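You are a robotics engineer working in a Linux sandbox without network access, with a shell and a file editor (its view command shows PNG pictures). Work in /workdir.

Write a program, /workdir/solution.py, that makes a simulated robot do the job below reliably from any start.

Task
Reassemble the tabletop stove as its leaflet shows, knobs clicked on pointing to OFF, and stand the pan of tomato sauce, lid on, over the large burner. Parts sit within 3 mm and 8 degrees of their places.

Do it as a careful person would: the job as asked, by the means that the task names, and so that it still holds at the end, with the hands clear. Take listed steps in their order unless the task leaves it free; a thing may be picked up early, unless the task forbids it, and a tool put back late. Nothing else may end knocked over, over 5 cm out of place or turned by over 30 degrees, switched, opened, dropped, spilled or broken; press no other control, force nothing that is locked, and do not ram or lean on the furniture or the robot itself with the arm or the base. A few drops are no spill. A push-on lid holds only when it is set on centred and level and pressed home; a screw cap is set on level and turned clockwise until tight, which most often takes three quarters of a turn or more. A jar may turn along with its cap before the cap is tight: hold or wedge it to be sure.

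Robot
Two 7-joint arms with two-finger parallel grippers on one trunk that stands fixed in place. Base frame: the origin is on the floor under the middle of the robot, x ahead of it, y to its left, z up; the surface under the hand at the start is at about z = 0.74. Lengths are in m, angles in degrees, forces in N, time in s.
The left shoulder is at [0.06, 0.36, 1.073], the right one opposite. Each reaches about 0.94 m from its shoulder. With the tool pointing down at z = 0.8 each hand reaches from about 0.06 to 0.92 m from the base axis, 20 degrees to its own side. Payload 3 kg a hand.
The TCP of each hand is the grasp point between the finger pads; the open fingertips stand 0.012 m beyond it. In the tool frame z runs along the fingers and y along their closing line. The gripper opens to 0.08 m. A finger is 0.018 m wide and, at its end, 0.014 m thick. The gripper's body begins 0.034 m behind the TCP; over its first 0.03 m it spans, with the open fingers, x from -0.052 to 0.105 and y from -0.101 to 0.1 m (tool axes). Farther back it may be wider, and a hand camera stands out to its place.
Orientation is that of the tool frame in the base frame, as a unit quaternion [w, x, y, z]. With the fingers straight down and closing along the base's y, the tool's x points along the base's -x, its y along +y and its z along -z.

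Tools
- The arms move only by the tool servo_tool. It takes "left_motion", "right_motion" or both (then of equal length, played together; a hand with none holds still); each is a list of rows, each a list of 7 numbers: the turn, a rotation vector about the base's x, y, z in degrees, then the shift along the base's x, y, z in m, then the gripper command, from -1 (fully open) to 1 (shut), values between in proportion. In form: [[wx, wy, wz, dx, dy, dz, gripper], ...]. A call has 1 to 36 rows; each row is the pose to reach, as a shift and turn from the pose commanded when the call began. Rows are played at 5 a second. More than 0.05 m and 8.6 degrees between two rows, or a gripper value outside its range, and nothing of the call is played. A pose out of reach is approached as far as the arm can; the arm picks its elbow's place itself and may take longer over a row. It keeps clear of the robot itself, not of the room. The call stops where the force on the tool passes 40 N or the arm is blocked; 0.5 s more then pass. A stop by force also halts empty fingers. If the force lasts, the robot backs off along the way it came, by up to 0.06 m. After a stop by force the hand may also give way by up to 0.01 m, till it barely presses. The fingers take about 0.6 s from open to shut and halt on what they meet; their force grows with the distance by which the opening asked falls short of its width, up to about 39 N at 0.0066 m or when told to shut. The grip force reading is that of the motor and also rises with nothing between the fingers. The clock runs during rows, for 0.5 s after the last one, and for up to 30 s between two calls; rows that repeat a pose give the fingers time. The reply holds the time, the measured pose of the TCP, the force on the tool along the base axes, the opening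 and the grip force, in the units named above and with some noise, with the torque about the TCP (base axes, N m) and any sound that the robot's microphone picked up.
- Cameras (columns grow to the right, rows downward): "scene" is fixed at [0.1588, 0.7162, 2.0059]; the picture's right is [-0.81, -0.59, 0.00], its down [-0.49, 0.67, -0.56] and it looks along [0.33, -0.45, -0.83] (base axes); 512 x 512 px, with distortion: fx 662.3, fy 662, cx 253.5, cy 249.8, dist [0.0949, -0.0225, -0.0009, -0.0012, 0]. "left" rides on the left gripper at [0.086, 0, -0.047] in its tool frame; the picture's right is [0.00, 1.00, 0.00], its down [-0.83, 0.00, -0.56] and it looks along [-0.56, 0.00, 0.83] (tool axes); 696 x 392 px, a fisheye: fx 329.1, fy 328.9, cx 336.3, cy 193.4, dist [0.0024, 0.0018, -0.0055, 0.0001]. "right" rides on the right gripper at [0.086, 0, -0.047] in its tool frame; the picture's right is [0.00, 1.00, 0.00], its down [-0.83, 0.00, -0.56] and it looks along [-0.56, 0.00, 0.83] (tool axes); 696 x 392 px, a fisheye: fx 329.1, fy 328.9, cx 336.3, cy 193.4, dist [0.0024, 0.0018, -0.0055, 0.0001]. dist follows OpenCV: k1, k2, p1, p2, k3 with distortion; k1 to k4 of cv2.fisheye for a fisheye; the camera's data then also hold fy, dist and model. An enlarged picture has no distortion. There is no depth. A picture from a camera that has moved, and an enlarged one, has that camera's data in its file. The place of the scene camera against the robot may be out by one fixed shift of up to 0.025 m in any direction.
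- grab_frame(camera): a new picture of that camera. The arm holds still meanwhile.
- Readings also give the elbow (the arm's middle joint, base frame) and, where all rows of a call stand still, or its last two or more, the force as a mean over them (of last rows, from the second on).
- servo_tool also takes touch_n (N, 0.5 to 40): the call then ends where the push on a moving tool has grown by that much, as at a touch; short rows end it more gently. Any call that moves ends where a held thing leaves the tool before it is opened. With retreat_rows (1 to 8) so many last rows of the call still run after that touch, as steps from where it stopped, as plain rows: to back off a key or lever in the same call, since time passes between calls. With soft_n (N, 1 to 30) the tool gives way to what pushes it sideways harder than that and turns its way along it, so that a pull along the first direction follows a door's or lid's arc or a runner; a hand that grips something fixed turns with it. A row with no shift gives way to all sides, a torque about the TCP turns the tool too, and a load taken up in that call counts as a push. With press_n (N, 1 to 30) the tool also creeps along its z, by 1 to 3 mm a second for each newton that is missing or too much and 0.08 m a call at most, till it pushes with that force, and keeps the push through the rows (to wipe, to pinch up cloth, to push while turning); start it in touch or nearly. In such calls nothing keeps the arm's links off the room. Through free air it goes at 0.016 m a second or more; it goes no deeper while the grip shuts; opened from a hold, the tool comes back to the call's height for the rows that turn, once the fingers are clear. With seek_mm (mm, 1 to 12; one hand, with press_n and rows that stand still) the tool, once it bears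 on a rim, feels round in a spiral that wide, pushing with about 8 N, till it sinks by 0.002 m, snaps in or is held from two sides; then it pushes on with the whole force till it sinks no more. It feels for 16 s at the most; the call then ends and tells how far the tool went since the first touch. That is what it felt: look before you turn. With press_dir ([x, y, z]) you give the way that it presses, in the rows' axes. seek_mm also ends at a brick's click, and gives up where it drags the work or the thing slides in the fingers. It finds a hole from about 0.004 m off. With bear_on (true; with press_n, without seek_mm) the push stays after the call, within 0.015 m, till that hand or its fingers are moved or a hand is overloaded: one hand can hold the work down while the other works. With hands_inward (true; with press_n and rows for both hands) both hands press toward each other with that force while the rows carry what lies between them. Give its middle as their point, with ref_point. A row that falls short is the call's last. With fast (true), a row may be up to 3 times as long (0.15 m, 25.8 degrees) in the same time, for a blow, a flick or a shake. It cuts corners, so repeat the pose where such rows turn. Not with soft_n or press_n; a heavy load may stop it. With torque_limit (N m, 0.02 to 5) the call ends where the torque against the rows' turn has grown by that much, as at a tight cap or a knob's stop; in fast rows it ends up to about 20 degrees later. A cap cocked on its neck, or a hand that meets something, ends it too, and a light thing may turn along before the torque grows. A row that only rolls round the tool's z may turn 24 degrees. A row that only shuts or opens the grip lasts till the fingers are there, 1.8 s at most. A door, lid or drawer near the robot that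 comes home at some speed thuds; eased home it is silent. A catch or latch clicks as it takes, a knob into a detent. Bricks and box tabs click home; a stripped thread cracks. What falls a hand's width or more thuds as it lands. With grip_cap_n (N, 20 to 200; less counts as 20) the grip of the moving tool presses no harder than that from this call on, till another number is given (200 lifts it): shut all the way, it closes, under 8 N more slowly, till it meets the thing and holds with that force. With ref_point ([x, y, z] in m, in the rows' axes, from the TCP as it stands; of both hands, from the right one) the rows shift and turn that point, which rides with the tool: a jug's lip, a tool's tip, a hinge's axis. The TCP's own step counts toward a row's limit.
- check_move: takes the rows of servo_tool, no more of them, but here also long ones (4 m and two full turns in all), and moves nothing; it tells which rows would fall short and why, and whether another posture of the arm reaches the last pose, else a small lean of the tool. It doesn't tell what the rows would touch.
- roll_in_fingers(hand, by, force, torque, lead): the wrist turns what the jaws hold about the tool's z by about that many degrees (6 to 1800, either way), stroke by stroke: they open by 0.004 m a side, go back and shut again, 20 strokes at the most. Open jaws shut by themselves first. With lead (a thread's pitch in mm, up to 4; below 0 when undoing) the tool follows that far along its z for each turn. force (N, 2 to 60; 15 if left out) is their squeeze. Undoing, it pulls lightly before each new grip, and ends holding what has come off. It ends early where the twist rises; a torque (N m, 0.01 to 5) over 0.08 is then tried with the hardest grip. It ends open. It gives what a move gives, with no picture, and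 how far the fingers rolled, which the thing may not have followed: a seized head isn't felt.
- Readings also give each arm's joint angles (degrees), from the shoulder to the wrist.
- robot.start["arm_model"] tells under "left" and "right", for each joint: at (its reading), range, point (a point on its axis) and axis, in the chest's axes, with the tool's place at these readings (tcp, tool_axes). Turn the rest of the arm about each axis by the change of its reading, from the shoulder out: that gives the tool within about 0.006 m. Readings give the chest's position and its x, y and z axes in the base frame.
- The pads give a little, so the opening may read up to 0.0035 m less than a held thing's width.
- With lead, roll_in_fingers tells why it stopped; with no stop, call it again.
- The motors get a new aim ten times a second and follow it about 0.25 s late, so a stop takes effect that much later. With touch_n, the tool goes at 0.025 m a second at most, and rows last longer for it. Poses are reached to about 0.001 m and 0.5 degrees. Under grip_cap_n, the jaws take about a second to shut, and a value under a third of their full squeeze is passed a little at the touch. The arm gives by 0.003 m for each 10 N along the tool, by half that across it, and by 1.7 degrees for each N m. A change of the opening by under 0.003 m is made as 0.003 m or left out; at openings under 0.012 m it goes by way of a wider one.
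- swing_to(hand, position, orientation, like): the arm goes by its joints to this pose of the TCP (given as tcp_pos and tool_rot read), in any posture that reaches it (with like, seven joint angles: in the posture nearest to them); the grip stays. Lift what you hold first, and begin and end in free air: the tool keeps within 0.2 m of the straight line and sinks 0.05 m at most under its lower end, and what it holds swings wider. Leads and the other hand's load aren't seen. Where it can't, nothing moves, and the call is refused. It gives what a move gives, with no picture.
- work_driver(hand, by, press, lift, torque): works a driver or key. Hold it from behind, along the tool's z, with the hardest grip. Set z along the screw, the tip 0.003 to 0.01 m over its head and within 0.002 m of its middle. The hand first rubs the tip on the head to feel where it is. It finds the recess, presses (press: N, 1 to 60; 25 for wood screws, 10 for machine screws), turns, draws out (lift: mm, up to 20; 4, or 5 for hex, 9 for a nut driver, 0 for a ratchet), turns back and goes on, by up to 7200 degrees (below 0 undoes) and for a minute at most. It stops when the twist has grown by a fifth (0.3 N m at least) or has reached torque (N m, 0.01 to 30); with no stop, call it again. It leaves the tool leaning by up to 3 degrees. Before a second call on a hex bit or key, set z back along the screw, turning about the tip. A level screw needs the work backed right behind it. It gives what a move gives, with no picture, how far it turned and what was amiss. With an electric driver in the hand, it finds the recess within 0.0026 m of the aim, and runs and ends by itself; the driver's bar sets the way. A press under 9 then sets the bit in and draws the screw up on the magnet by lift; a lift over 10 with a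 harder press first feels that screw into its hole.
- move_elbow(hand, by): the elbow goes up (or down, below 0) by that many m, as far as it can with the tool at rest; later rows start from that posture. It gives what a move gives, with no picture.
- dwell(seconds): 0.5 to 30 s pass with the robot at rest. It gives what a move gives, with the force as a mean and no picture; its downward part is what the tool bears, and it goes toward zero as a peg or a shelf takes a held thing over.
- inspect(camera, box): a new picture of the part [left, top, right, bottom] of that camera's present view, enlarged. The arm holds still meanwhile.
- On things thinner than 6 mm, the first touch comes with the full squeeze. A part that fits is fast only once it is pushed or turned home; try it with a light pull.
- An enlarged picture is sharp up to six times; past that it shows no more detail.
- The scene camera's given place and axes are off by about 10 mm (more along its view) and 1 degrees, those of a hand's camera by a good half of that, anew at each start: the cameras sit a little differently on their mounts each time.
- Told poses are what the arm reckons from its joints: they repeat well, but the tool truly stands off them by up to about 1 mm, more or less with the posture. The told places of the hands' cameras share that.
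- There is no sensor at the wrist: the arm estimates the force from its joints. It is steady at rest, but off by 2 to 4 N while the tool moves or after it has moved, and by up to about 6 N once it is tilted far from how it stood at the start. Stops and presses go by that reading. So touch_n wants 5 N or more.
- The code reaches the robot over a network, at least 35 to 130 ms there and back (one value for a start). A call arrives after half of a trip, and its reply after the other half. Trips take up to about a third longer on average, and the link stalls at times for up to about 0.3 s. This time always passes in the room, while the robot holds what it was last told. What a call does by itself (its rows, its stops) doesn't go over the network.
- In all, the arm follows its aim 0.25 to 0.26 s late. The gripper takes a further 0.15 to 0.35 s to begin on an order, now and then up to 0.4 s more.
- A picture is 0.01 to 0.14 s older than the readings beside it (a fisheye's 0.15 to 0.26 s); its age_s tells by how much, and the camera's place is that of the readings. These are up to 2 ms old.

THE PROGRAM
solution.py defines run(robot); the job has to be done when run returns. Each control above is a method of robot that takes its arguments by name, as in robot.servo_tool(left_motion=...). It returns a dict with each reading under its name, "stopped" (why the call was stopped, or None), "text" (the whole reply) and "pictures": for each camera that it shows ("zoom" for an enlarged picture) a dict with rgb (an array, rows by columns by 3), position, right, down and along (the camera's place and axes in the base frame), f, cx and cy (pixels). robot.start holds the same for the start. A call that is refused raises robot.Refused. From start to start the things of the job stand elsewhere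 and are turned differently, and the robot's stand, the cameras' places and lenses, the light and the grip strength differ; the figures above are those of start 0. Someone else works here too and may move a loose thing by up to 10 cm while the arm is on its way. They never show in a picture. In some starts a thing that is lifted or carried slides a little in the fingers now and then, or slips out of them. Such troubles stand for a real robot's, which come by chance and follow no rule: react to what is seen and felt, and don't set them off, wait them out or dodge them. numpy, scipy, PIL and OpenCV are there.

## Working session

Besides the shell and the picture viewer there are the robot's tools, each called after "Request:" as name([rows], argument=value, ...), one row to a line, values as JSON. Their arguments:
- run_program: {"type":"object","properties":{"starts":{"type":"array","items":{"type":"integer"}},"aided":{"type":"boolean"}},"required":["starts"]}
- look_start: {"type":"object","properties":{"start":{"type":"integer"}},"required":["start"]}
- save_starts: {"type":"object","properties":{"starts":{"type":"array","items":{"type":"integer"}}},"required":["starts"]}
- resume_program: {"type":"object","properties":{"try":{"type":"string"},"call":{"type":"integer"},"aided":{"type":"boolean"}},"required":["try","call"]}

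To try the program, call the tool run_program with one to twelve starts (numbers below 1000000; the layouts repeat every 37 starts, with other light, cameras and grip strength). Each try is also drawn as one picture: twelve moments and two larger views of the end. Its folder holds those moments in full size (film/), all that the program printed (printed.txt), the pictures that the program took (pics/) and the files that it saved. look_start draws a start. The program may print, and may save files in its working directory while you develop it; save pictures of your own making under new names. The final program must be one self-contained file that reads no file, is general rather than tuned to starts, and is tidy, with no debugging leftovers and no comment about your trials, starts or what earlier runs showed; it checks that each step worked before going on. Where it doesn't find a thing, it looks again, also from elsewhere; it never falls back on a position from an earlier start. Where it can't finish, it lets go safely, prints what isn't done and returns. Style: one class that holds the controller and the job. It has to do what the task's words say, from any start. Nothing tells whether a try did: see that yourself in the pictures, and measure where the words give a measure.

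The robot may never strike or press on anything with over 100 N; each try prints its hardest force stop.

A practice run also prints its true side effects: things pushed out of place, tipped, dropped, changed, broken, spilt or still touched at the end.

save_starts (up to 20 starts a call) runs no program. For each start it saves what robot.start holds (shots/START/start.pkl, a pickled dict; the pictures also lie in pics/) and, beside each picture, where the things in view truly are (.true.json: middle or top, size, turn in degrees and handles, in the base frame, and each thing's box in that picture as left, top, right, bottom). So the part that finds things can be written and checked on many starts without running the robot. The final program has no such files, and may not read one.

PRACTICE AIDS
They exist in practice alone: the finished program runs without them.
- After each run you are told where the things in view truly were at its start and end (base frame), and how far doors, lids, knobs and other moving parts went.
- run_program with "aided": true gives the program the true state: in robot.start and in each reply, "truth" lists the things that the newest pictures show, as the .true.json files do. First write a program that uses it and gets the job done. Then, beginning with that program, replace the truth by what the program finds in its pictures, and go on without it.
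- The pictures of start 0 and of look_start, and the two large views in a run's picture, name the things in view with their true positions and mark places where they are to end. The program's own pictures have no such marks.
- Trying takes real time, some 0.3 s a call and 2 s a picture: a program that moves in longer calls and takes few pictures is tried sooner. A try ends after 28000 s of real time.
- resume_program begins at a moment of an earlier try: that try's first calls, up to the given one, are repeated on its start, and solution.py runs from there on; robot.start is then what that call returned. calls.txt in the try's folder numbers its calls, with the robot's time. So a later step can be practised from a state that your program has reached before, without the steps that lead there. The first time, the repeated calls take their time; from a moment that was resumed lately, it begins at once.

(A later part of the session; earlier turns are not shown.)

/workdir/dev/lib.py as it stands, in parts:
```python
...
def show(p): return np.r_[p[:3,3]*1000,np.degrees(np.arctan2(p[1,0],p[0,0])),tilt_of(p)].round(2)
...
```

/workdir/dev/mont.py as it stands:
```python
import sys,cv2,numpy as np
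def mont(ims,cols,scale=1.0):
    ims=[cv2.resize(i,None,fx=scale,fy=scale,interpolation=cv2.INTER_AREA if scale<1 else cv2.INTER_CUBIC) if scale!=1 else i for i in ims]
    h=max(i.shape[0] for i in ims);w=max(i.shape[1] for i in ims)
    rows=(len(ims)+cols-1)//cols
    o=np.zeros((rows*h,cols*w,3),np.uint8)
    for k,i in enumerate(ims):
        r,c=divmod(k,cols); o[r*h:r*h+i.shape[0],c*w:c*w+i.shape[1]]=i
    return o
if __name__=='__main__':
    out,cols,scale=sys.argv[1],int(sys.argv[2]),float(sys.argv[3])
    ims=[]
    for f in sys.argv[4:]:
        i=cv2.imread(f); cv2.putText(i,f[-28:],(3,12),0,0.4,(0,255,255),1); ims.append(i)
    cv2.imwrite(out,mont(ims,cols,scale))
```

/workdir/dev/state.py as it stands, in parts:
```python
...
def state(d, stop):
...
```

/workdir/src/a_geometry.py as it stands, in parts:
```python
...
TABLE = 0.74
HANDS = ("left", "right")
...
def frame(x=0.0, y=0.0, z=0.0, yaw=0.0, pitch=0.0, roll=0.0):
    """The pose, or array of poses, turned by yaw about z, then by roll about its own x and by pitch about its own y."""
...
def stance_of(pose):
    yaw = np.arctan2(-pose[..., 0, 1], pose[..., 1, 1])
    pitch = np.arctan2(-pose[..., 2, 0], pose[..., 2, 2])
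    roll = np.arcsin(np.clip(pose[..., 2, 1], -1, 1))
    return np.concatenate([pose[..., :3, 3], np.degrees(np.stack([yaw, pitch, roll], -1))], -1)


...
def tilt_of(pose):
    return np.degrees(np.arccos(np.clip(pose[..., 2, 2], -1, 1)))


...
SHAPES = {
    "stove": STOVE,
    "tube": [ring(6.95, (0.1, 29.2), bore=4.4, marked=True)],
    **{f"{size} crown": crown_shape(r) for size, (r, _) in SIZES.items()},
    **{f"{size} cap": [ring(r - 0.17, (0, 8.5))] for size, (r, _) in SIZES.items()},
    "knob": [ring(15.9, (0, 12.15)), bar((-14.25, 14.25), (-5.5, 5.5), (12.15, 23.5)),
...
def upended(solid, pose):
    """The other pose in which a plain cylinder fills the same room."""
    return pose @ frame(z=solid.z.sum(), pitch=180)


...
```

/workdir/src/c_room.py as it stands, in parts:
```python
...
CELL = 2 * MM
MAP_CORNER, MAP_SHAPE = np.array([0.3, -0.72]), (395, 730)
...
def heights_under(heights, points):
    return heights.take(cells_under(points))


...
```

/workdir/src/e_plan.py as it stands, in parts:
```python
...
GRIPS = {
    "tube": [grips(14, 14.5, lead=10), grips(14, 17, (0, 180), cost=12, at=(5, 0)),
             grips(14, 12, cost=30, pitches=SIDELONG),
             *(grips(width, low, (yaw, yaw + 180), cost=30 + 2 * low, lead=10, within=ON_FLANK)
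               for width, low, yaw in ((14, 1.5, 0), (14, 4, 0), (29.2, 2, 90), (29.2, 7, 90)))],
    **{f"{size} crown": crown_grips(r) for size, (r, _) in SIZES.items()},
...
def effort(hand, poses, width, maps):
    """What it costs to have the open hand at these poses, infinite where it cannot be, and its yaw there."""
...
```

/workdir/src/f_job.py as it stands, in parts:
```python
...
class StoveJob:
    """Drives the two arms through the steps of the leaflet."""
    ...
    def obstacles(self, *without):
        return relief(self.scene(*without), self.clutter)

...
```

Request:
run_program(starts=[275,276,277,278,279,280,281,282,283,284,285,286], aided=false)

```text
start 275: the program ran to its end; ended at 858 s after 440 calls; force stops 0; side effects: none; picture: runs/040_start275/film.png
truly, at the start (base frame, m): tabletop stove middle [0.607, -0.108, 0.779], turned -85.0 degrees; mixer tube middle [0.816, 0.077, 0.755], turned -88.0 degrees; large burner crown middle [0.696, 0.347, 0.749], turned -77.0 degrees; large flame cap middle [0.795, -0.098, 0.745], turned -85.0 degrees; pan stand middle [0.57, 0.211, 0.766], turned -84.0 degrees; mixer tube middle [0.83, 0.033, 0.755], turned -61.0 degrees; medium burner crown middle [0.929, 0.266, 0.749], turned -135.0 degrees; medium flame cap middle [0.825, -0.183, 0.745], turned -94.0 degrees; pan stand middle [0.757, 0.218, 0.766], turned -82.0 degrees; mixer tube middle [0.779, -0.039, 0.755], turned -60.0 degrees; small burner crown middle [0.9, 0.38, 0.749], turned 2.0 degrees; small flame cap middle [0.784, -0.27, 0.745], turned -81.0 degrees; pan stand middle [0.553, 0.393, 0.766], turned -69.0 degrees; small sauce pan middle [0.867, -0.479, 0.762], turned -102.0 degrees; pan lid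 middle [0.677, -0.455, 0.759], turned -95.0 degrees; control knob middle [0.484, -0.383, 0.752], turned -101.0 degrees
truly, at the end (base frame, m): tabletop stove middle [0.607, -0.108, 0.779], turned -85.0 degrees; large burner crown middle [0.617, 0.038, 0.815], turned -84.0 degrees; large flame cap middle [0.622, 0.039, 0.826], turned -90.0 degrees; pan stand middle [0.649, -0.25, 0.816], turned -85.0 degrees; medium burner crown middle [0.631, -0.106, 0.815], turned -85.0 degrees; medium flame cap middle [0.636, -0.105, 0.826], turned -99.0 degrees; pan stand middle [0.621, 0.039, 0.816], turned -85.0 degrees; small burner crown middle [0.645, -0.25, 0.815], turned -84.0 degrees; small flame cap middle [0.65, -0.25, 0.826], turned -84.0 degrees; pan stand middle [0.636, -0.106, 0.816], turned -85.0 degrees; small sauce pan middle [0.598, 0.088, 0.864], turned 116.0 degrees; pan lid middle [0.623, 0.038, 0.9], turned -100.0 degrees; control knob middle [0.534, -0.115, 0.805], turned -85.0 degrees; control knob middle [0.547, -0.259, 0.805], turned -85.0 degrees; control knob middle [0.52, 0.029, 0.805], turned -85.0 degrees; jar lid middle [0.57, 0.603, 0.747], turned -90.0 degrees
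The stove is assembled and the lidded pan stands on it.

start 276: the program ran to its end; ended at 872 s after 471 calls; force stops 0; side effects: none; picture: runs/040_start276/film.png
truly, at the start (base frame, m): tabletop stove middle [0.593, -0.126, 0.779], turned -89.0 degrees; mixer tube middle [0.749, 0.059, 0.755], turned -94.0 degrees; large burner crown middle [0.726, 0.343, 0.749], turned -70.0 degrees; large flame cap middle [0.803, -0.138, 0.745], turned -101.0 degrees; pan stand middle [0.538, 0.193, 0.766], turned -111.0 degrees; mixer tube middle [0.737, -0.052, 0.755], turned -61.0 degrees; medium burner crown middle [0.869, 0.336, 0.749], turned -117.0 degrees; medium flame cap middle [0.793, -0.232, 0.745], turned -96.0 degrees; pan stand middle [0.797, 0.2, 0.766], turned -115.0 degrees; mixer tube middle [0.727, -0.134, 0.755], turned -72.0 degrees; small burner crown middle [0.817, 0.441, 0.749], turned -17.0 degrees; small flame cap middle [0.755, -0.334, 0.745], turned -59.0 degrees; pan stand middle [0.592, 0.395, 0.766], turned -107.0 degrees; small sauce pan middle [0.831, -0.522, 0.762], turned -97.0 degrees; pan lid middle [0.677, -0.45, 0.759], turned -90.0 degrees; control knob middle [0.438, -0.277, 0.752], turned -101.0 degrees
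truly, at the end (base frame, m): tabletop stove middle [0.593, -0.126, 0.779], turned -89.0 degrees; large burner crown middle [0.614, 0.02, 0.815], turned -89.0 degrees; large flame cap middle [0.619, 0.02, 0.826], turned -99.0 degrees; pan stand middle [0.621, -0.126, 0.816], turned -89.0 degrees; medium burner crown middle [0.616, -0.125, 0.815], turned -89.0 degrees; medium flame cap middle [0.621, -0.124, 0.826], turned -90.0 degrees; pan stand middle [0.623, -0.27, 0.816], turned -89.0 degrees; small burner crown middle [0.619, -0.27, 0.815], turned -89.0 degrees; small flame cap middle [0.623, -0.27, 0.826], turned -58.0 degrees; pan stand middle [0.618, 0.02, 0.816], turned -89.0 degrees; small sauce pan middle [0.599, 0.071, 0.864], turned 111.0 degrees; pan lid middle [0.618, 0.02, 0.9], turned -89.0 degrees; control knob middle [0.521, -0.272, 0.805], turned -89.0 degrees; control knob middle [0.516, 0.018, 0.805], turned -89.0 degrees; control knob middle [0.519, -0.127, 0.805], turned -89.0 degrees; jar lid middle [0.57, 0.603, 0.747], turned -90.0 degrees
Setback: the medium cap slipped out of the fingers.
Setback: the stand slipped out of the fingers.
The stove is assembled and the lidded pan stands on it.

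start 277: the program ran to its end; ended at 780 s after 422 calls; force stops 0; side effects: none; picture: runs/040_start277/film.png
truly, at the start (base frame, m): tabletop stove middle [0.6, -0.106, 0.779], turned -84.0 degrees; mixer tube middle [0.826, 0.051, 0.755], turned -111.0 degrees; large burner crown middle [0.675, 0.386, 0.749], turned -72.0 degrees; large flame cap middle [0.792, -0.109, 0.745], turned -114.0 degrees; pan stand middle [0.556, 0.218, 0.766], turned -86.0 degrees; mixer tube middle [0.831, -0.032, 0.755], turned -100.0 degrees; medium burner crown middle [0.879, 0.331, 0.749], turned -116.0 degrees; medium flame cap middle [0.809, -0.239, 0.745], turned -106.0 degrees; pan stand middle [0.716, 0.216, 0.766], turned -85.0 degrees; mixer tube middle [0.767, 0.03, 0.755], turned -120.0 degrees; small burner crown middle [0.789, 0.352, 0.749], turned -36.0 degrees; small flame cap middle [0.821, -0.329, 0.745], turned -87.0 degrees; pan stand middle [0.506, 0.376, 0.766], turned -89.0 degrees; small sauce pan middle [0.822, -0.505, 0.762], turned -90.0 degrees; pan lid middle [0.677, -0.45, 0.759], turned -90.0 degrees; control knob middle [0.497, -0.411, 0.752], turned -53.0 degrees
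truly, at the end (base frame, m): tabletop stove middle [0.6, -0.106, 0.779], turned -84.0 degrees; large burner crown middle [0.608, 0.041, 0.815], turned -84.0 degrees; large flame cap middle [0.614, 0.041, 0.826], turned -138.0 degrees; pan stand middle [0.643, -0.247, 0.816], turned -84.0 degrees; medium burner crown middle [0.623, -0.103, 0.815], turned -84.0 degrees; medium flame cap middle [0.628, -0.102, 0.826], turned -106.0 degrees; pan stand middle [0.612, 0.041, 0.816], turned -84.0 degrees; small burner crown middle [0.639, -0.248, 0.815], turned -84.0 degrees; small flame cap middle [0.643, -0.247, 0.826], turned -90.0 degrees; pan stand middle [0.628, -0.102, 0.816], turned -84.0 degrees; small sauce pan middle [0.589, 0.09, 0.864], turned 116.0 degrees; pan lid middle [0.613, 0.04, 0.9], turned -94.0 degrees; control knob middle [0.511, 0.031, 0.805], turned -84.0 degrees; control knob middle [0.542, -0.258, 0.805], turned -84.0 degrees; control knob middle [0.526, -0.114, 0.805], turned -84.0 degrees; jar lid middle [0.57, 0.603, 0.747], turned -90.0 degrees
The stove is assembled and the lidded pan stands on it.

start 278: the program ran to its end; ended at 810 s after 445 calls; force stops 0; side effects: none; picture: runs/040_start278/film.png
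truly, at the start (base frame, m): tabletop stove middle [0.611, -0.096, 0.779], turned -91.0 degrees; mixer tube middle [0.827, 0.071, 0.755], turned -75.0 degrees; large burner crown middle [0.67, 0.369, 0.749], turned -44.0 degrees; large flame cap middle [0.782, -0.141, 0.745], turned -97.0 degrees; pan stand middle [0.613, 0.216, 0.766], turned -85.0 degrees; mixer tube middle [0.755, -0.072, 0.755], turned -112.0 degrees; medium burner crown middle [0.937, 0.289, 0.749], turned -97.0 degrees; medium flame cap middle [0.769, -0.223, 0.745], turned -80.0 degrees; pan stand middle [0.76, 0.206, 0.766], turned -89.0 degrees; mixer tube middle [0.811, -0.058, 0.755], turned -58.0 degrees; small burner crown middle [0.801, 0.435, 0.749], turned -41.0 degrees; small flame cap middle [0.832, -0.317, 0.745], turned -101.0 degrees; pan stand middle [0.504, 0.379, 0.766], turned -62.0 degrees; small sauce pan middle [0.902, -0.501, 0.762], turned -114.0 degrees; pan lid middle [0.688, -0.439, 0.759], turned -91.0 degrees; control knob middle [0.504, -0.39, 0.752], turned -95.0 degrees
truly, at the end (base frame, m): tabletop stove middle [0.611, -0.096, 0.779], turned -91.0 degrees; large burner crown middle [0.637, 0.049, 0.815], turned -91.0 degrees; large flame cap middle [0.642, 0.05, 0.826], turned -98.0 degrees; pan stand middle [0.636, -0.241, 0.816], turned -91.0 degrees; medium burner crown middle [0.635, -0.096, 0.815], turned -91.0 degrees; medium flame cap middle [0.639, -0.097, 0.826], turned -61.0 degrees; pan stand middle [0.641, 0.048, 0.816], turned -91.0 degrees; small burner crown middle [0.633, -0.241, 0.815], turned -91.0 degrees; small flame cap middle [0.637, -0.24, 0.826], turned -122.0 degrees; pan stand middle [0.639, -0.097, 0.816], turned -91.0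 degrees; small sauce pan middle [0.623, 0.099, 0.864], turned 109.0 degrees; pan lid middle [0.642, 0.047, 0.9], turned -92.0 degrees; control knob middle [0.534, -0.24, 0.805], turned -91.0 degrees; control knob middle [0.539, 0.05, 0.805], turned -92.0 degrees; control knob middle [0.537, -0.095, 0.805], turned -91.0 degrees; jar lid middle [0.57, 0.603, 0.747], turned -90.0 degrees
The stove is assembled and the lidded pan stands on it.

start 279: the program ran to its end; ended at 808 s after 441 calls; force stops 0; side effects: none; picture: runs/040_start279/film.png
truly, at the start (base frame, m): tabletop stove middle [0.604, -0.104, 0.779], turned -95.0 degrees; mixer tube middle [0.837, 0.105, 0.755], turned -72.0 degrees; large burner crown middle [0.726, 0.343, 0.749], turned -70.0 degrees; large flame cap middle [0.787, -0.073, 0.745], turned -91.0 degrees; pan stand middle [0.535, 0.216, 0.766], turned -94.0 degrees; mixer tube middle [0.765, -0.017, 0.755], turned -95.0 degrees; medium burner crown middle [0.932, 0.277, 0.749], turned -92.0 degrees; medium flame cap middle [0.8, -0.15, 0.745], turned -81.0 degrees; pan stand middle [0.744, 0.215, 0.766], turned -80.0 degrees; mixer tube middle [0.811, 0.017, 0.755], turned -93.0 degrees; small burner crown middle [0.842, 0.349, 0.749], turned -46.0 degrees; small flame cap middle [0.821, -0.257, 0.745], turned -97.0 degrees; pan stand middle [0.589, 0.373, 0.766], turned -102.0 degrees; small sauce pan middle [0.906, -0.509, 0.762], turned -94.0 degrees; pan lid middle [0.678, -0.45, 0.759], turned -87.0 degrees; control knob middle [0.56, -0.402, 0.752], turned -84.0 degrees
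truly, at the end (base frame, m): tabletop stove middle [0.604, -0.104, 0.779], turned -95.0 degrees; large burner crown middle [0.642, 0.037, 0.815], turned -96.0 degrees; large flame cap middle [0.646, 0.037, 0.826], turned -87.0 degrees; pan stand middle [0.619, -0.251, 0.816], turned -95.0 degrees; medium burner crown middle [0.628, -0.106, 0.815], turned -95.0 degrees; medium flame cap middle [0.633, -0.106, 0.826], turned -97.0 degrees; pan stand middle [0.645, 0.038, 0.816], turned -96.0 degrees; small burner crown middle [0.614, -0.251, 0.815], turned -95.0 degrees; small flame cap middle [0.619, -0.251, 0.826], turned -72.0 degrees; pan stand middle [0.633, -0.107, 0.816], turned -95.0 degrees; small sauce pan middle [0.633, 0.09, 0.864], turned 105.0 degrees; pan lid middle [0.647, 0.037, 0.9], turned -83.0 degrees; control knob middle [0.544, 0.047, 0.805], turned -95.0 degrees; control knob middle [0.517, -0.242, 0.805], turned -95.0 degrees; control knob middle [0.531, -0.097, 0.805], turned -96.0 degrees; screw band middle [0.58, 0.52, 0.75], turned -90.0 degrees
The stove is assembled and the lidded pan stands on it.

start 280: the program ran to its end; ended at 782 s after 419 calls; force stops 0; side effects: none; picture: runs/040_start280/film.png
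truly, at the start (base frame, m): tabletop stove middle [0.623, -0.106, 0.779], turned -88.0 degrees; mixer tube middle [0.824, 0.075, 0.755], turned -123.0 degrees; large burner crown middle [0.681, 0.363, 0.749], turned -64.0 degrees; large flame cap middle [0.808, -0.082, 0.745], turned -97.0 degrees; pan stand middle [0.49, 0.222, 0.766], turned -90.0 degrees; mixer tube middle [0.829, -0.018, 0.755], turned -86.0 degrees; medium burner crown middle [0.787, 0.319, 0.749], turned -94.0 degrees; medium flame cap middle [0.779, -0.186, 0.745], turned -88.0 degrees; pan stand middle [0.773, 0.202, 0.766], turned -81.0 degrees; mixer tube middle [0.78, 0.051, 0.755], turned -108.0 degrees; small burner crown middle [0.891, 0.341, 0.749], turned -4.0 degrees; small flame cap middle [0.778, -0.253, 0.745], turned -107.0 degrees; pan stand middle [0.539, 0.377, 0.766], turned -92.0 degrees; small sauce pan middle [0.882, -0.486, 0.762], turned -109.0 degrees; pan lid middle [0.68, -0.449, 0.759], turned -86.0 degrees; control knob middle [0.47, -0.299, 0.752], turned -87.0 degrees
truly, at the end (base frame, m): tabletop stove middle [0.623, -0.106, 0.779], turned -88.0 degrees; large burner crown middle [0.643, 0.04, 0.815], turned -88.0 degrees; large flame cap middle [0.648, 0.039, 0.826], turned -115.0 degrees; pan stand middle [0.656, -0.25, 0.816], turned -88.0 degrees; medium burner crown middle [0.648, -0.105, 0.815], turned -88.0 degrees; medium flame cap middle [0.652, -0.105, 0.826], turned -107.0 degrees; pan stand middle [0.647, 0.039, 0.816], turned -89.0 degrees; small burner crown middle [0.652, -0.252, 0.815], turned -88.0 degrees; small flame cap middle [0.657, -0.252, 0.826], turned -114.0 degrees; pan stand middle [0.652, -0.105, 0.816], turned -88.0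 degrees; small sauce pan middle [0.627, 0.089, 0.864], turned 112.0 degrees; pan lid middle [0.649, 0.038, 0.9], turned -84.0 degrees; control knob middle [0.554, -0.254, 0.805], turned -89.0 degrees; control knob middle [0.545, 0.036, 0.805], turned -88.0 degrees; control knob middle [0.549, -0.109, 0.805], turned -88.0 degrees; jar lid middle [0.57, 0.603, 0.747], turned -90.0 degrees
The stove is assembled and the lidded pan stands on it.

start 281: the program ran to its end; ended at 921 s after 471 calls; force stops 0; side effects: none; picture: runs/040_start281/film.png
truly, at the start (base frame, m): tabletop stove middle [0.594, -0.111, 0.779], turned -88.0 degrees; mixer tube middle [0.769, 0.113, 0.755], turned -128.0 degrees; large burner crown middle [0.818, 0.251, 0.749], turned -97.0 degrees; large flame cap middle [0.811, -0.101, 0.745], turned -117.0 degrees; pan stand middle [0.538, 0.213, 0.766], turned -104.0 degrees; mixer tube middle [0.753, -0.015, 0.755], turned -118.0 degrees; medium burner crown middle [0.919, 0.232, 0.749], turned -133.0 degrees; medium flame cap middle [0.802, -0.205, 0.745], turned -122.0 degrees; pan stand middle [0.699, 0.207, 0.766], turned -92.0 degrees; mixer tube middle [0.742, 0.052, 0.755], turned -99.0 degrees; small burner crown middle [0.797, 0.448, 0.749], turned -55.0 degrees; small flame cap middle [0.779, -0.313, 0.745], turned -91.0 degrees; pan stand middle [0.537, 0.398, 0.766], turned -77.0 degrees; small sauce pan middle [0.856, -0.496, 0.762], turned -110.0 degrees; pan lid middle [0.677, -0.45, 0.759], turned -90.0 degrees; control knob middle [0.462, -0.368, 0.752], turned -88.0 degrees
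truly, at the end (base frame, m): tabletop stove middle [0.594, -0.111, 0.779], turned -88.0 degrees; large burner crown middle [0.612, 0.034, 0.815], turned -88.0 degrees; large flame cap middle [0.617, 0.034, 0.826], turned -125.0 degrees; pan stand middle [0.629, -0.255, 0.816], turned -87.0 degrees; medium burner crown middle [0.618, -0.111, 0.815], turned -88.0 degrees; medium flame cap middle [0.623, -0.111, 0.826], turned -114.0 degrees; pan stand middle [0.616, 0.035, 0.816], turned -88.0 degrees; small burner crown middle [0.624, -0.255, 0.815], turned -88.0 degrees; small flame cap middle [0.628, -0.255, 0.826], turned -89.0 degrees; pan stand middle [0.623, -0.11, 0.816], turned -88.0 degrees; small sauce pan middle [0.596, 0.085, 0.864], turned 112.0 degrees; pan lid middle [0.617, 0.035, 0.9], turned -87.0 degrees; control knob middle [0.515, 0.031, 0.805], turned -88.0 degrees; control knob middle [0.52, -0.114, 0.805], turned -88.0 degrees; control knob middle [0.526, -0.259, 0.805], turned -87.0 degrees; jar lid middle [0.57, 0.603, 0.747], turned -90.0 degrees
Setback: the medium crown slipped out of the fingers.
The stove is assembled and the lidded pan stands on it.

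start 282: the program ran to its end; ended at 889 s after 209 calls; force stops 0; side effects: none; picture: runs/040_start282/film.png
truly, at the start (base frame, m): tabletop stove middle [0.65, -0.118, 0.779], turned -89.0 degrees; mixer tube middle [0.833, 0.078, 0.755], turned -70.0 degrees; large burner crown middle [0.726, 0.343, 0.749], turned -70.0 degrees; large flame cap middle [0.813, -0.147, 0.745], turned -93.0 degrees; pan stand middle [0.491, 0.213, 0.766], turned -82.0 degrees; mixer tube middle [0.793, -0.072, 0.755], turned -110.0 degrees; medium burner crown middle [0.922, 0.267, 0.749], turned -123.0 degrees; medium flame cap middle [0.804, -0.229, 0.745], turned -82.0 degrees; pan stand middle [0.771, 0.196, 0.766], turned -73.0 degrees; mixer tube middle [0.785, 0.018, 0.755], turned -84.0 degrees; small burner crown middle [0.822, 0.331, 0.749], turned -57.0 degrees; small flame cap middle [0.82, -0.302, 0.745], turned -74.0 degrees; pan stand middle [0.587, 0.378, 0.766], turned -101.0 degrees; small sauce pan middle [0.837, -0.514, 0.762], turned -99.0 degrees; pan lid middle [0.671, -0.444, 0.759], turned -89.0 degrees; control knob middle [0.473, -0.377, 0.752], turned -88.0 degrees
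truly, at the end (base frame, m): tabletop stove middle [0.65, -0.118, 0.779], turned -89.0 degrees; mixer tube middle [0.817, 0.012, 0.747], turned -95.0 degrees; large burner crown middle [0.726, 0.343, 0.749], turned -70.0 degrees; large flame cap middle [0.813, -0.147, 0.745], turned -93.0 degrees; pan stand middle [0.491, 0.213, 0.766], turned -82.0 degrees; mixer tube middle [0.54, 0.139, 0.755], turned -119.0 degrees; medium burner crown middle [0.922, 0.267, 0.749], turned -123.0 degrees; medium flame cap middle [0.804, -0.229, 0.745], turned -82.0 degrees; pan stand middle [0.684, 0.233, 0.766], turned -72.0 degrees; mixer tube middle [0.675, 0.028, 0.809], turned -82.0 degrees; small burner crown middle [0.822, 0.331, 0.749], turned -57.0 degrees; small flame cap middle [0.82, -0.302, 0.745], turned -74.0 degrees; pan stand middle [0.587, 0.378, 0.766], turned -101.0 degrees; small sauce pan middle [0.837, -0.514, 0.762], turned -99.0 degrees; pan lid middle [0.671, -0.444, 0.759], turned -89.0 degrees; control knob middle [0.473, -0.377, 0.752], turned -88.0 degrees
Setback: something has been moved.
Setback: the tube slipped out of the fingers.
Setback: there is no way to carry the tube.
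Setback: there is no way to carry the tube.
Setback: there is no way to carry the tube.
Setback: there is no way to carry the tube.
Setback: there is no way to carry the tube.
Setback: there is no way to carry the tube.
Setback: there is no way to carry the tube.
Setback: there is no way to carry the tube.
Setback: there is no way to carry the tube.
Setback: there is no way to carry the tube.
Setback: there is no way to carry the tube.
Setback: there is no way to carry the tube.
Setback: there is no way to carry the tube.
Setback: there is no way to carry the tube.
Setback: there is no way to carry the tube.
Setback: there is no way to carry the tube.
Not done. Still to be fitted: tube, tube, large crown, medium crown, small crown, large cap, medium cap, small cap, knob, knob, knob, stand, stand, stand, pan, lid.

start 283: the program ran to its end; ended at 869 s after 443 calls; force stops 0; side effects: none; picture: runs/040_start283/film.png
truly, at the start (base frame, m): tabletop stove middle [0.629, -0.127, 0.779], turned -92.0 degrees; mixer tube middle [0.827, 0.007, 0.755], turned -79.0 degrees; large burner crown middle [0.667, 0.394, 0.749], turned -106.0 degrees; large flame cap middle [0.813, -0.094, 0.745], turned -95.0 degrees; pan stand middle [0.504, 0.19, 0.766], turned -101.0 degrees; mixer tube middle [0.836, -0.025, 0.755], turned -78.0 degrees; medium burner crown middle [0.876, 0.338, 0.749], turned -139.0 degrees; medium flame cap middle [0.811, -0.205, 0.745], turned -92.0 degrees; pan stand middle [0.824, 0.199, 0.766], turned -122.0 degrees; mixer tube middle [0.782, -0.013, 0.755], turned -79.0 degrees; small burner crown middle [0.756, 0.416, 0.749], turned -8.0 degrees; small flame cap middle [0.829, -0.312, 0.745], turned -72.0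 degrees; pan stand middle [0.509, 0.399, 0.766], turned -112.0 degrees; small sauce pan middle [0.865, -0.502, 0.762], turned -90.0 degrees; pan lid middle [0.68, -0.466, 0.759], turned -84.0 degrees; control knob middle [0.449, -0.341, 0.752], turned -96.0 degrees
truly, at the end (base frame, m): tabletop stove middle [0.629, -0.127, 0.779], turned -92.0 degrees; large burner crown middle [0.658, 0.017, 0.815], turned -92.0 degrees; large flame cap middle [0.663, 0.018, 0.826], turned -87.0 degrees; pan stand middle [0.652, -0.273, 0.816], turned -92.0 degrees; medium burner crown middle [0.653, -0.128, 0.815], turned -92.0 degrees; medium flame cap middle [0.658, -0.129, 0.826], turned -104.0 degrees; pan stand middle [0.663, 0.017, 0.816], turned -92.0 degrees; small burner crown middle [0.648, -0.273, 0.815], turned -93.0 degrees; small flame cap middle [0.653, -0.273, 0.826], turned -74.0 degrees; pan stand middle [0.658, -0.128, 0.816], turned -92.0 degrees; small sauce pan middle [0.646, 0.068, 0.864], turned 108.0 degrees; pan lid middle [0.664, 0.017, 0.9], turned -86.0 degrees; control knob middle [0.55, -0.269, 0.805], turned -92.0 degrees; control knob middle [0.56, 0.021, 0.805], turned -92.0 degrees; control knob middle [0.555, -0.124, 0.805], turned -92.0 degrees; jar lid middle [0.57, 0.603, 0.747], turned -90.0 degrees
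Setback: the stand slipped out of the fingers.
The stove is assembled and the lidded pan stands on it.

start 284: the program ran to its end; ended at 814 s after 432 calls; force stops 0; side effects: none; picture: runs/040_start284/film.png
truly, at the start (base frame, m): tabletop stove middle [0.64, -0.104, 0.779], turned -87.0 degrees; mixer tube middle [0.829, 0.081, 0.755], turned -119.0 degrees; large burner crown middle [0.728, 0.34, 0.749], turned -86.0 degrees; large flame cap middle [0.803, -0.108, 0.745], turned -90.0 degrees; pan stand middle [0.608, 0.225, 0.766], turned -91.0 degrees; mixer tube middle [0.782, -0.051, 0.755], turned -96.0 degrees; medium burner crown middle [0.9, 0.24, 0.749], turned -152.0 degrees; medium flame cap middle [0.819, -0.223, 0.745], turned -101.0 degrees; pan stand middle [0.753, 0.21, 0.766], turned -83.0 degrees; mixer tube middle [0.828, 0.009, 0.755], turned -63.0 degrees; small burner crown middle [0.913, 0.334, 0.749], turned -63.0 degrees; small flame cap middle [0.82, -0.313, 0.745], turned -83.0 degrees; pan stand middle [0.585, 0.391, 0.766], turned -104.0 degrees; small sauce pan middle [0.835, -0.505, 0.762], turned -94.0 degrees; pan lid middle [0.675, -0.43, 0.759], turned -91.0 degrees; control knob middle [0.447, -0.304, 0.752], turned -69.0 degrees
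truly, at the end (base frame, m): tabletop stove middle [0.64, -0.104, 0.779], turned -87.0 degrees; large burner crown middle [0.657, 0.042, 0.815], turned -87.0 degrees; large flame cap middle [0.662, 0.042, 0.826], turned -87.0 degrees; pan stand middle [0.675, -0.247, 0.816], turned -88.0 degrees; medium burner crown middle [0.664, -0.104, 0.815], turned -87.0 degrees; medium flame cap middle [0.668, -0.104, 0.826], turned -89.0 degrees; pan stand middle [0.669, -0.103, 0.816], turned -87.0 degrees; small burner crown middle [0.672, -0.248, 0.815], turned -87.0 degrees; small flame cap middle [0.677, -0.248, 0.826], turned -100.0 degrees; pan stand middle [0.662, 0.041, 0.816], turned -87.0 degrees; small sauce pan middle [0.641, 0.091, 0.864], turned 113.0 degrees; pan lid middle [0.662, 0.041, 0.9], turned -88.0 degrees; control knob middle [0.56, 0.037, 0.805], turned -88.0 degrees; control knob middle [0.573, -0.253, 0.805], turned -88.0 degrees; control knob middle [0.567, -0.108, 0.805], turned -88.0 degrees; jar lid middle [0.57, 0.603, 0.747], turned -90.0 degrees
The stove is assembled and the lidded pan stands on it.

start 285: the program ran to its end; ended at 823 s after 440 calls; force stops 0; side effects: none; picture: runs/040_start285/film.png
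truly, at the start (base frame, m): tabletop stove middle [0.592, -0.12, 0.779], turned -82.0 degrees; mixer tube middle [0.795, 0.097, 0.755], turned -107.0 degrees; large burner crown middle [0.686, 0.35, 0.749], turned -77.0 degrees; large flame cap middle [0.806, -0.111, 0.745], turned -89.0 degrees; pan stand middle [0.582, 0.209, 0.766], turned -110.0 degrees; mixer tube middle [0.758, 0.089, 0.755], turned -120.0 degrees; medium burner crown middle [0.887, 0.319, 0.749], turned -86.0 degrees; medium flame cap middle [0.798, -0.208, 0.745], turned -101.0 degrees; pan stand middle [0.755, 0.2, 0.766], turned -100.0 degrees; mixer tube middle [0.767, -0.006, 0.755], turned -109.0 degrees; small burner crown middle [0.8, 0.325, 0.749], turned -53.0 degrees; small flame cap middle [0.797, -0.299, 0.745], turned -127.0 degrees; pan stand middle [0.562, 0.384, 0.766], turned -95.0 degrees; small sauce pan middle [0.847, -0.493, 0.762], turned -97.0 degrees; pan lid middle [0.677, -0.45, 0.759], turned -90.0 degrees; control knob middle [0.56, -0.393, 0.752], turned -77.0 degrees
truly, at the end (base frame, m): tabletop stove middle [0.592, -0.12, 0.779], turned -82.0 degrees; large burner crown middle [0.595, 0.026, 0.815], turned -81.0 degrees; large flame cap middle [0.599, 0.027, 0.826], turned -91.0 degrees; pan stand middle [0.641, -0.26, 0.816], turned -82.0 degrees; medium burner crown middle [0.615, -0.116, 0.815], turned -82.0 degrees; medium flame cap middle [0.62, -0.116, 0.826], turned -102.0 degrees; pan stand middle [0.62, -0.116, 0.816], turned -82.0 degrees; small burner crown middle [0.636, -0.26, 0.815], turned -82.0 degrees; small flame cap middle [0.641, -0.259, 0.826], turned -129.0 degrees; pan stand middle [0.599, 0.027, 0.816], turned -82.0 degrees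; small sauce pan middle [0.574, 0.075, 0.864], turned 118.0 degrees; pan lid middle [0.6, 0.027, 0.9], turned -91.0 degrees; control knob middle [0.54, -0.274, 0.805], turned -82.0 degrees; control knob middle [0.519, -0.131, 0.805], turned -82.0 degrees; control knob middle [0.498, 0.013, 0.805], turned -82.0 degrees; jar lid middle [0.57, 0.603, 0.747], turned -90.0 degrees
The stove is assembled and the lidded pan stands on it.

start 286: the program ran to its end; ended at 802 s after 440 calls; force stops 0; side effects: none; picture: runs/040_start286/film.png
truly, at the start (base frame, m): tabletop stove middle [0.594, -0.126, 0.779], turned -84.0 degrees; mixer tube middle [0.8, 0.097, 0.755], turned -54.0 degrees; large burner crown middle [0.723, 0.339, 0.749], turned -82.0 degrees; large flame cap middle [0.773, -0.135, 0.745], turned -95.0 degrees; pan stand middle [0.61, 0.198, 0.766], turned -86.0 degrees; mixer tube middle [0.781, 0.055, 0.755], turned -64.0 degrees; medium burner crown middle [0.925, 0.33, 0.749], turned -159.0 degrees; medium flame cap middle [0.768, -0.226, 0.745], turned -89.0 degrees; pan stand middle [0.834, 0.199, 0.766], turned -82.0 degrees; mixer tube middle [0.807, 0.005, 0.755], turned -98.0 degrees; small burner crown middle [0.824, 0.358, 0.749], turned -43.0 degrees; small flame cap middle [0.819, -0.313, 0.745], turned -85.0 degrees; pan stand middle [0.591, 0.401, 0.766], turned -74.0 degrees; small sauce pan middle [0.817, -0.507, 0.763], turned -91.0 degrees; pan lid middle [0.677, -0.45, 0.759], turned -90.0 degrees; control knob middle [0.533, -0.393, 0.752], turned -72.0 degrees
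truly, at the end (base frame, m): tabletop stove middle [0.594, -0.126, 0.779], turned -84.0 degrees; large burner crown middle [0.604, 0.021, 0.815], turned -84.0 degrees; large flame cap middle [0.609, 0.021, 0.826], turned -89.0 degrees; pan stand middle [0.636, -0.268, 0.816], turned -84.0 degrees; medium burner crown middle [0.617, -0.124, 0.815], turned -84.0 degrees; medium flame cap middle [0.621, -0.124, 0.826], turned -124.0 degrees; pan stand middle [0.622, -0.123, 0.816], turned -84.0 degrees; small burner crown middle [0.632, -0.268, 0.815], turned -85.0 degrees; small flame cap middle [0.637, -0.268, 0.826], turned -90.0 degrees; pan stand middle [0.608, 0.02, 0.816], turned -85.0 degrees; small sauce pan middle [0.585, 0.07, 0.864], turned 116.0 degrees; pan lid middle [0.609, 0.021, 0.9], turned -97.0 degrees; control knob middle [0.521, -0.134, 0.804], turned -85.0 degrees; control knob middle [0.506, 0.011, 0.805], turned -85.0 degrees; control knob middle [0.535, -0.278, 0.805], turned -85.0 degrees; jar lid middle [0.57, 0.603, 0.747], turned -90.0 degrees
Setback: the small cap is not between the fingers.
The stove is assembled and the lidded pan stands on it.
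```

```bash
cd /workdir && grep -v "found \|calibrated" runs/040_start282/dbg.txt | cut -c1-170 | head -70; python dev/sum.py runs/040_start* | grep -v "no way"; cat dev/state.py
```

```text
[42] 120s tube [787.  18. 740.   0.   0.] -> place left [-180.    8.    0.] [   0.676    0.028    0.821 -179.02     8.       0.   ] 1.3
[45]    above [785.3  18.1 739.6  -0.    0. ] 0.82 81 
[46]    short -0.6 off [ 0.2 -0.7] push 0.8
[47]    close [785.5  18.1 739.7  -0.    0.1] 0.92 81 off [-0.  -0.7  0.8]
[49]    gap 0.0133 of 0.014
[53]    hold [-0.2 -0.2  0.2] [0.1 0.3 0.1] 0.91 53
[53]    base [ 0.   0.2 -0. ] 0.82 252
[55]    hold [-0. -0.  0.] [-0.1  0.1 -0.1] 0.86 53
[55]    base [ 0.1 -0.1  0. ] 0.76 453
[57]    ! the force on the tool changed by as much as w None
[57]    short 11.7 off [0.2 0.3] push 0.3
[59]    hold [-0.2  0.   0.2] [ 0.  -0.4  0. ] 0.94 53
[61]    short -0.1 off [-0.5 -0.1] push 4.9
[65]    base [ 0.  -0.2 -0.1] 0.75 280
[65]    CHECK tube [-0.  -0.4  0.2] [-0.  -0.4 -0. ] 0.86 61
[65] 154s tube [834.5  78.6 740.    0.    0. ] -> place left [-160.   25.    0.] [   0.677   -0.117    0.823 -159.018   25.001   -0.015] 2.6
[68]    gone stand 445 0.17
[68] TROUBLE something has been moved
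[73] 165s tube [834.5  78.6 740.    0.    0. ] -> place left [-160.   25.    0.] [   0.677   -0.117    0.823 -159.018   25.001   -0.015] 2.6
[75]    above [833.2  79.  739.8  -0.    0. ] 0.87 80 
[76]    short 0.0 off [-0.6  0.4] push -0.7
[77]    close [833.1  79.  739.8  -0.    0.1] 0.93 80 off [-0.4  0.6 -0.2]
[78]    gap 0.0134 of 0.014
[81]    ! the held thing left the tool; the commanded p None
[81] TROUBLE the tube slipped out of the fingers
[91] located tube [802.7  14.  746.3  -5.3  88.8] 0.81
[91]    still large cap False [-0.7 -0.1 -0.1] 0.9 0.94 318
[91]    still tube False [-1.2  0.1  0.1] 0.6 0.84 243
[91]    still tube False [-0.1  0.  -0.3] 0.7 0.79 245
[91]    still tube True [ 0.3 -0.1 -0.1] 0.9 0.83 183
[91] clear tube [802.7  14.  746.9  -5.3  88.8] inf
[91] rake tube [802.7  14.  746.9  -5.3  88.8] [inf, inf, inf]
[91] clear tube [795.  -71.6 740.   -0.    0. ] 1.2
[91] 201s tube [795.  -71.6 740.   -0.    0. ] -> away right [150.   8.   0.] [  0.54    0.14    0.768 140.      8.      0.   ] 1.2
[96]    above [792.9 -71.  739.6  -0.    0. ] 0.76 81 
[97]    short -0.2 off [0.4 0.3] push 1.5
[98]    close [793.1 -71.2 739.7   0.    0. ] 0.92 81 off [-0.2  0.6  0.3]
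[99]    gap 0.0132 of 0.014
[104]    hold [-0.3  0.1  0.1] [0.  0.1 0. ] 0.93 54
[106]    short -0.2 off [-0.  0.] push 3.3
[110] clear tube [802.7  14.  746.9  -5.3  88.8] inf
[110] rake tube [802.7  14.  746.9  -5.3  88.8] [inf, inf, inf]
[110] TROUBLE there is no way to carry the tube
[120] located tube [832.1  11.2 746.1 174.7  89.8] 0.77
[120]    still large cap False [-1.1 -0.3 -0.6] 1.0 0.93 281
[120]    still tube False [ 0.  -0.  -0.6] 0.2 0.76 245
[120]    still tube True [-0.6  0.6  0.3] 0.5 0.82 184
[120] clear tube [832.1  11.2 746.9 174.7  89.8] inf
[120] rake tube [832.1  11.2 746.9 174.7  89.8] [inf, inf, inf]
[120] TROUBLE there is no way to carry the tube
[126] located tube [802.5  14.3 746.7  -5.5  89.5] 0.77
[126]    still large cap False [-1.2  0.2 -0.4] 1.0 0.93 243
[126]    still tube False [-0.  -0.2 -0.1] 0.5 0.77 215
[126]    still tube True [0.3 0.6 0.8] 0.8 0.76 187
[126] clear tube [802.5  14.3 746.9  -5.5  89.5] inf
[126] rake tube [802.5  14.3 746.9  -5.5  89.5] [inf, inf, inf]
[126] TROUBLE there is no way to carry the tube
[132] located tube [802.9  14.4 746.2  -5.9  89.1] 0.76
[132]    still large cap False [-1.1  0.1 -0.2] 1.6 0.93 277
[132]    still tube False [-0.1  0.  -0.5] 0.4 0.75 244
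[132]    still tube True [-0.2  0.9  0.1] 0.1 0.8 196
[132] clear tube [802.9  14.4 746.9  -5.9  89.1] inf
[132] rake tube [802.9  14.4 746.9  -5.9  89.1] [inf, inf, inf]
[132] TROUBLE there is no way to carry the tube
[139] located tube [832.2  11.3 746.2 174.9  89.8] 0.77
[139]    still large cap False [-1.1 -0.2 -0.3] 1.1 0.93 283
[139]    still tube False [ 0.  -0.  -0.6] 0.4 0.75 245
[139]    still tube True [-0.7  0.6  0.3] 0.6 0.83 184
[139] clear tube [832.2  11.3 746.9 174.9  89.8] inf
[139] rake tube [832.2  11.3 746.9 174.9  89.8] [inf, inf, inf]
== runs/040_start275 440 calls; checks 18 max xy 1.2 min found 0.65 jams 1 seeks 0
== runs/040_start276 471 calls; checks 18 max xy 1.0 min found 0.58 jams 2 seeks 0
      [91]    hold [ 2.1  0.1 -1.1] [ 0.2  3.  -0.1] 0.88 54
   [197] TROUBLE the medium cap slipped out of the fingers at [ 0.73 -0.19  0.86] thud
   [377] TROUBLE the stand slipped out of the fingers at [0.52 0.23 0.89] 
== runs/040_start277 422 calls; checks 18 max xy 1.3 min found 0.58 jams 1 seeks 0
      [135]    hold [-1.3 -0.1  2.4] [-0.   0.5 -0.1] 0.72 259
      [266]    hold [ 0.7 -0.1 -4.2] [0.2 1.6 0. ] 0.75 82
== runs/040_start278 445 calls; checks 18 max xy 1.8 min found 0.55 jams 2 seeks 0
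== runs/040_start279 441 calls; checks 18 max xy 2.0 min found 0.52 jams 1 seeks 0
== runs/040_start280 419 calls; checks 18 max xy 1.6 min found 0.56 jams 0 seeks 0
== runs/040_start281 471 calls; checks 18 max xy 1.0 min found 0.57 jams 3 seeks 0
      [95]    hold [ 1.2  0.2 -7.8] [0.4 0.7 0. ] 0.85 61
      [118]    hold [-0.1 -0.2 -0.3] [ 0.3  0.2 -3. ] 0.69 309
   [180] TROUBLE the medium crown slipped out of the fingers at [0.87 0.14 0.85] thud
      [339]    hold [-0.1 -0.1 -4.4] [ 0.4 -2.1 -0.4] 0.78 81
== runs/040_start282 209 calls; checks 1 max xy 0.4 min found 0.86 jams 1 seeks 0
   [68] TROUBLE something has been moved 
   [81] TROUBLE the tube slipped out of the fingers at [ 0.74 -0.04  0.86] 
== runs/040_start283 443 calls; checks 18 max xy 1.1 min found 0.63 jams 0 seeks 0
   [351] TROUBLE the stand slipped out of the fingers at [0.47 0.17 0.82] 
== runs/040_start284 432 calls; checks 18 max xy 1.2 min found 0.58 jams 1 seeks 0
      [150]    hold [-0.3 -0.2 -0.3] [ 1.  -0.2 -3.3] 0.69 286
== runs/040_start285 440 calls; checks 18 max xy 1.3 min found 0.51 jams 1 seeks 0
== runs/040_start286 440 calls; checks 18 max xy 0.7 min found 0.55 jams 0 seeks 0
   [236] TROUBLE the small cap is not between the fingers 
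      [311]    hold [-0.1 -0.1 -8.6] [-0.1 -0.2  0.4] 0.92 97
      [424]    hold [ 0.7  0.1 -7.2] [-0.1 -0.2 -0.1] 0.82 210
"""Replay a run up to a call with the run's own code and pickle the job state."""
import sys, types, pickle, glob, cv2, os
sys.path.insert(0,'/workdir/dev')
from replay import Fake, Done, load, rgb
def state(d, stop):
    f=f'/workdir/view/state_{os.path.basename(d)}_{stop}.pkl'
    if os.path.exists(f): return pickle.load(open(f,'rb'))
    src=open(d+'/solution.py').read().split('# ---- development only')[0]
    m={}; exec(src,m); m['log']=lambda *a:None; m['dump']=lambda *a:None; m['show']=lambda p:0
    R=Fake(d,stop); job=m['StoveJob'](R); R.job=job
    try: job.run()
    except Done: pass
    S={k:v for k,v in vars(job).items() if k!='robot'}; S['readings']={k:v for k,v in S['readings'].items() if k!='pictures'}
    pickle.dump(S,open(f,'wb')); return S
```

View /workdir/runs/040_start282/film.png

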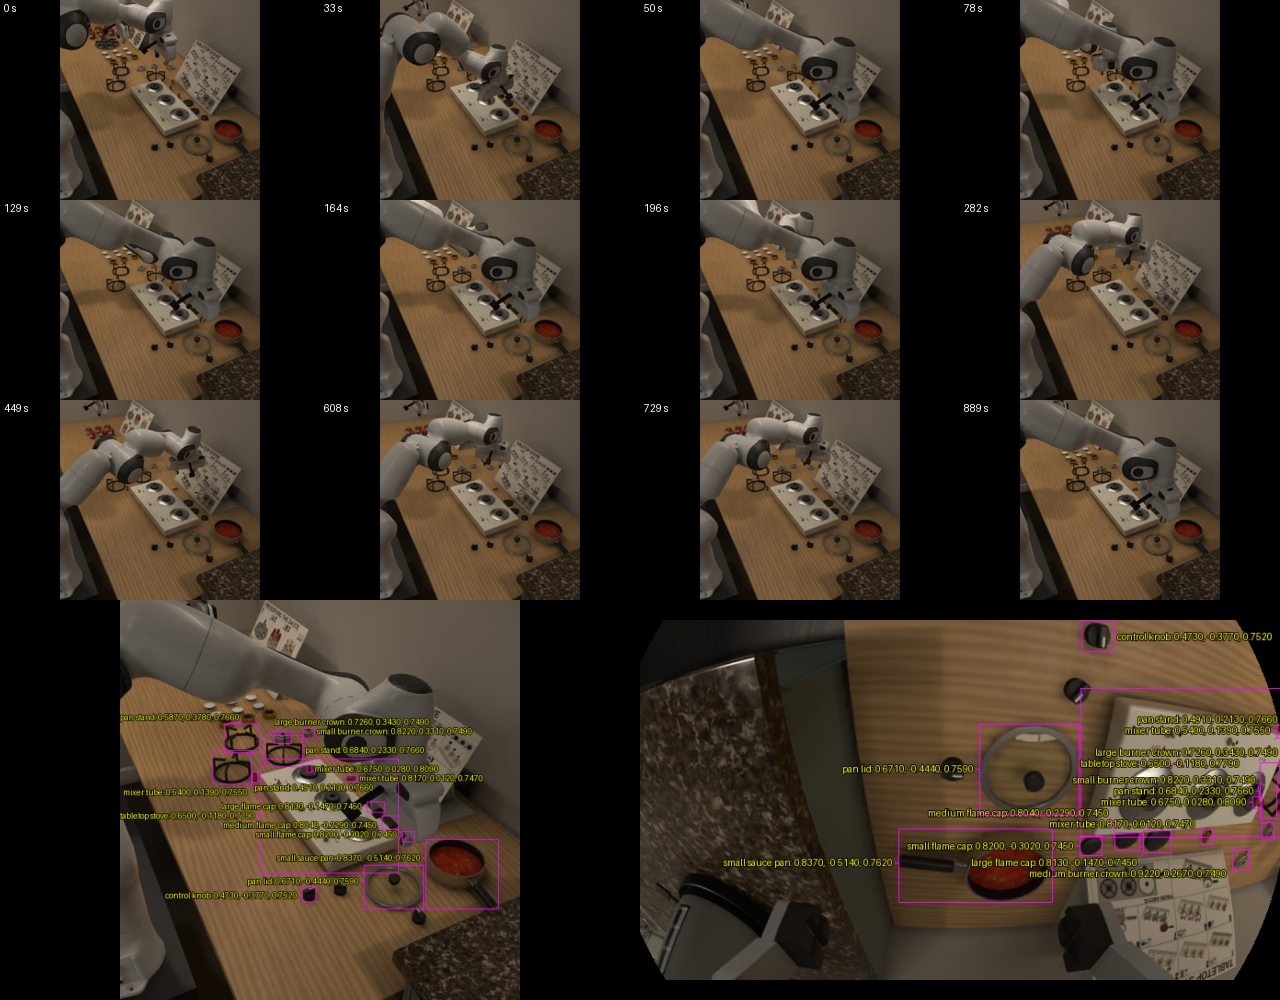

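```bash
cd /workdir/dev && cat lib.py | head -30; cat > t_282.py <<'EOF'
from lib import *
from state import state
import time
S=state('/workdir/runs/040_start282',110)
class R: start={}; Refused=Exception
job=StoveJob(R); vars(job).update(S)
for p in job.parts: print(p.kind, None if p.pose is None else show(p.pose), bool(p.place))
part=[p for p in job.parts if p.kind=='tube' and tilt_of(p.pose)>45][0]
maps=job.obstacles(part)
H=maps[0]
for y in (-0.1,-0.05,0.012,0.07,0.12):
    print(y,[(round(x,3),round(float(heights_under(H,np.array([x,y])))-TABLE,3)) for x in np.arange(0.74,0.97,0.02)])
im=np.clip((H-TABLE)/0.15,0,1)*255; im=cv2.cvtColor(im.astype(np.uint8),cv2.COLOR_GRAY2BGR)
c=((part.pose[:2,3]-MAP_CORNER)/CELL).astype(int); cv2.circle(im,(int(c[1]),int(c[0])),3,(0,0,255),-1)
cv2.imwrite('/workdir/view/m282.png',cv2.resize(im[::-1,::-1],None,fx=1.6,fy=1.6))
for pose in (part.pose, upended(*SHAPES['tube'],part.pose)):
  for hand in HANDS:
    for gi,ways in enumerate(GRIPS['tube']):
        turns=frame(yaw=np.arange(0,360,10)); takes=pose@turns@ways.poses[:,None]
        c,_=effort(hand,takes,ways.width,maps)
        if np.isfinite(c).any():
            k=np.argwhere(np.isfinite(c)); print(hand,gi,len(k),[ (stance_of(takes[a,b])[3:].round().tolist(),round(c[a,b],1)) for a,b in k[:4]])
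EOF
python t_282.py
```

```text
import sys,glob,pickle,time,warnings
sys.path.insert(0,'/workdir/dev')
from mont import mont
for _f in sorted(glob.glob('/workdir/src/[a-z]_*.py')): exec(compile(open(_f).read(),_f,'exec'))
np.set_printoptions(suppress=True,precision=3,linewidth=220)
def oldview(f,mount=MOUNT,gap=0.08):
    d=pickle.load(open(f,'rb')); t,R=d['pose']; H=np.eye(4); H[:3,:3]=R@np.diag([-1,1,-1]); H[:3,3]=t
    return view_of(list(d['pictures'].values())[0],H,mount,gap)
def draw(v,items,others=(),gamma=0.7,flip=True,text=''):
    im=((v.rgb[...,::-1]/255.)**gamma*255).astype(np.uint8).copy()
    for k,(s,p) in enumerate(items):
        P,_=outline(v,s,p,others)
        for q in project(v,P): cv2.circle(im,tuple(int(round(x*8)) for x in q),10 if v.lens is None else 3,[(0,255,0),(255,0,255),(255,255,0)][k%3],-1,cv2.LINE_AA,3)
    if flip: im=im[::-1,::-1].copy()
    cv2.putText(im,text,(4,22),0,0.7,(0,255,255),2)
    return im
def show(p): return np.r_[p[:3,3]*1000,np.degrees(np.arctan2(p[1,0],p[0,0])),tilt_of(p)].round(2)
def survey_of(d):
    s=pickle.load(open(d+'/survey.pkl','rb')); V=[]
    for h in s['views']:
        for v in s['views'][h]:
            v.image=view_of(dict(rgb=v.rgb,f=1,cx=0,cy=0),v.hand,MOUNT,0.08).image; V.append(v)
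    return V,s
Setback: something has been moved.
Setback: the tube slipped out of the fingers.
Setback: there is no way to carry the tube.
tube [676.    27.63 793.86   0.98   0.4 ] True
tube None False
tube [539.97 139.82 740.   -10.     0.  ] False
large crown [731.02 345.14 740.    20.49   0.  ] False
medium crown [927.06 264.66 740.   -32.22   0.  ] False
small crown [827.1  334.32 740.    33.26   0.  ] False
large cap [ 814.25 -146.27  740.      0.      0.  ] False
medium cap [ 805.57 -228.48  740.     -0.      0.  ] False
small cap [ 821.13 -301.76  740.     -0.      0.  ] False
knob [ 473.49 -376.66  740.      4.53    0.  ] False
knob [ 549.99 -395.96  740.    -34.96    0.  ] False
knob [ 668.6  -555.53  740.     87.83    0.  ] False
stand [683.77 232.84 740.    18.4    0.  ] False
stand [491.81 212.69 740.     8.48   0.  ] False
stand [586.75 377.72 740.    79.36   0.  ] False
pan [ 845.85 -460.58  740.    -98.17    0.  ] False
lid [ 672.15 -443.61  740.     -0.      0.  ] FalseTraceback (most recent call last):
  File "/workdir/dev/t_282.py", line 8, in <module>
    part=[p for p in job.parts if p.kind=='tube' and tilt_of(p.pose)>45][0]
                                                     ~~~~~~~^^^^^^^^
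  File "/workdir/src/a_geometry.py", line 88, in tilt_of
    return np.degrees(np.arccos(np.clip(pose[..., 2, 2], -1, 1)))
                                        ~~~~^^^^^^^^^^^
TypeError: 'NoneType' object is not subscriptable
```

View /workdir/view/m282.png

```text
The path /workdir/view/m282.png does not exist. Please provide a valid path.
```

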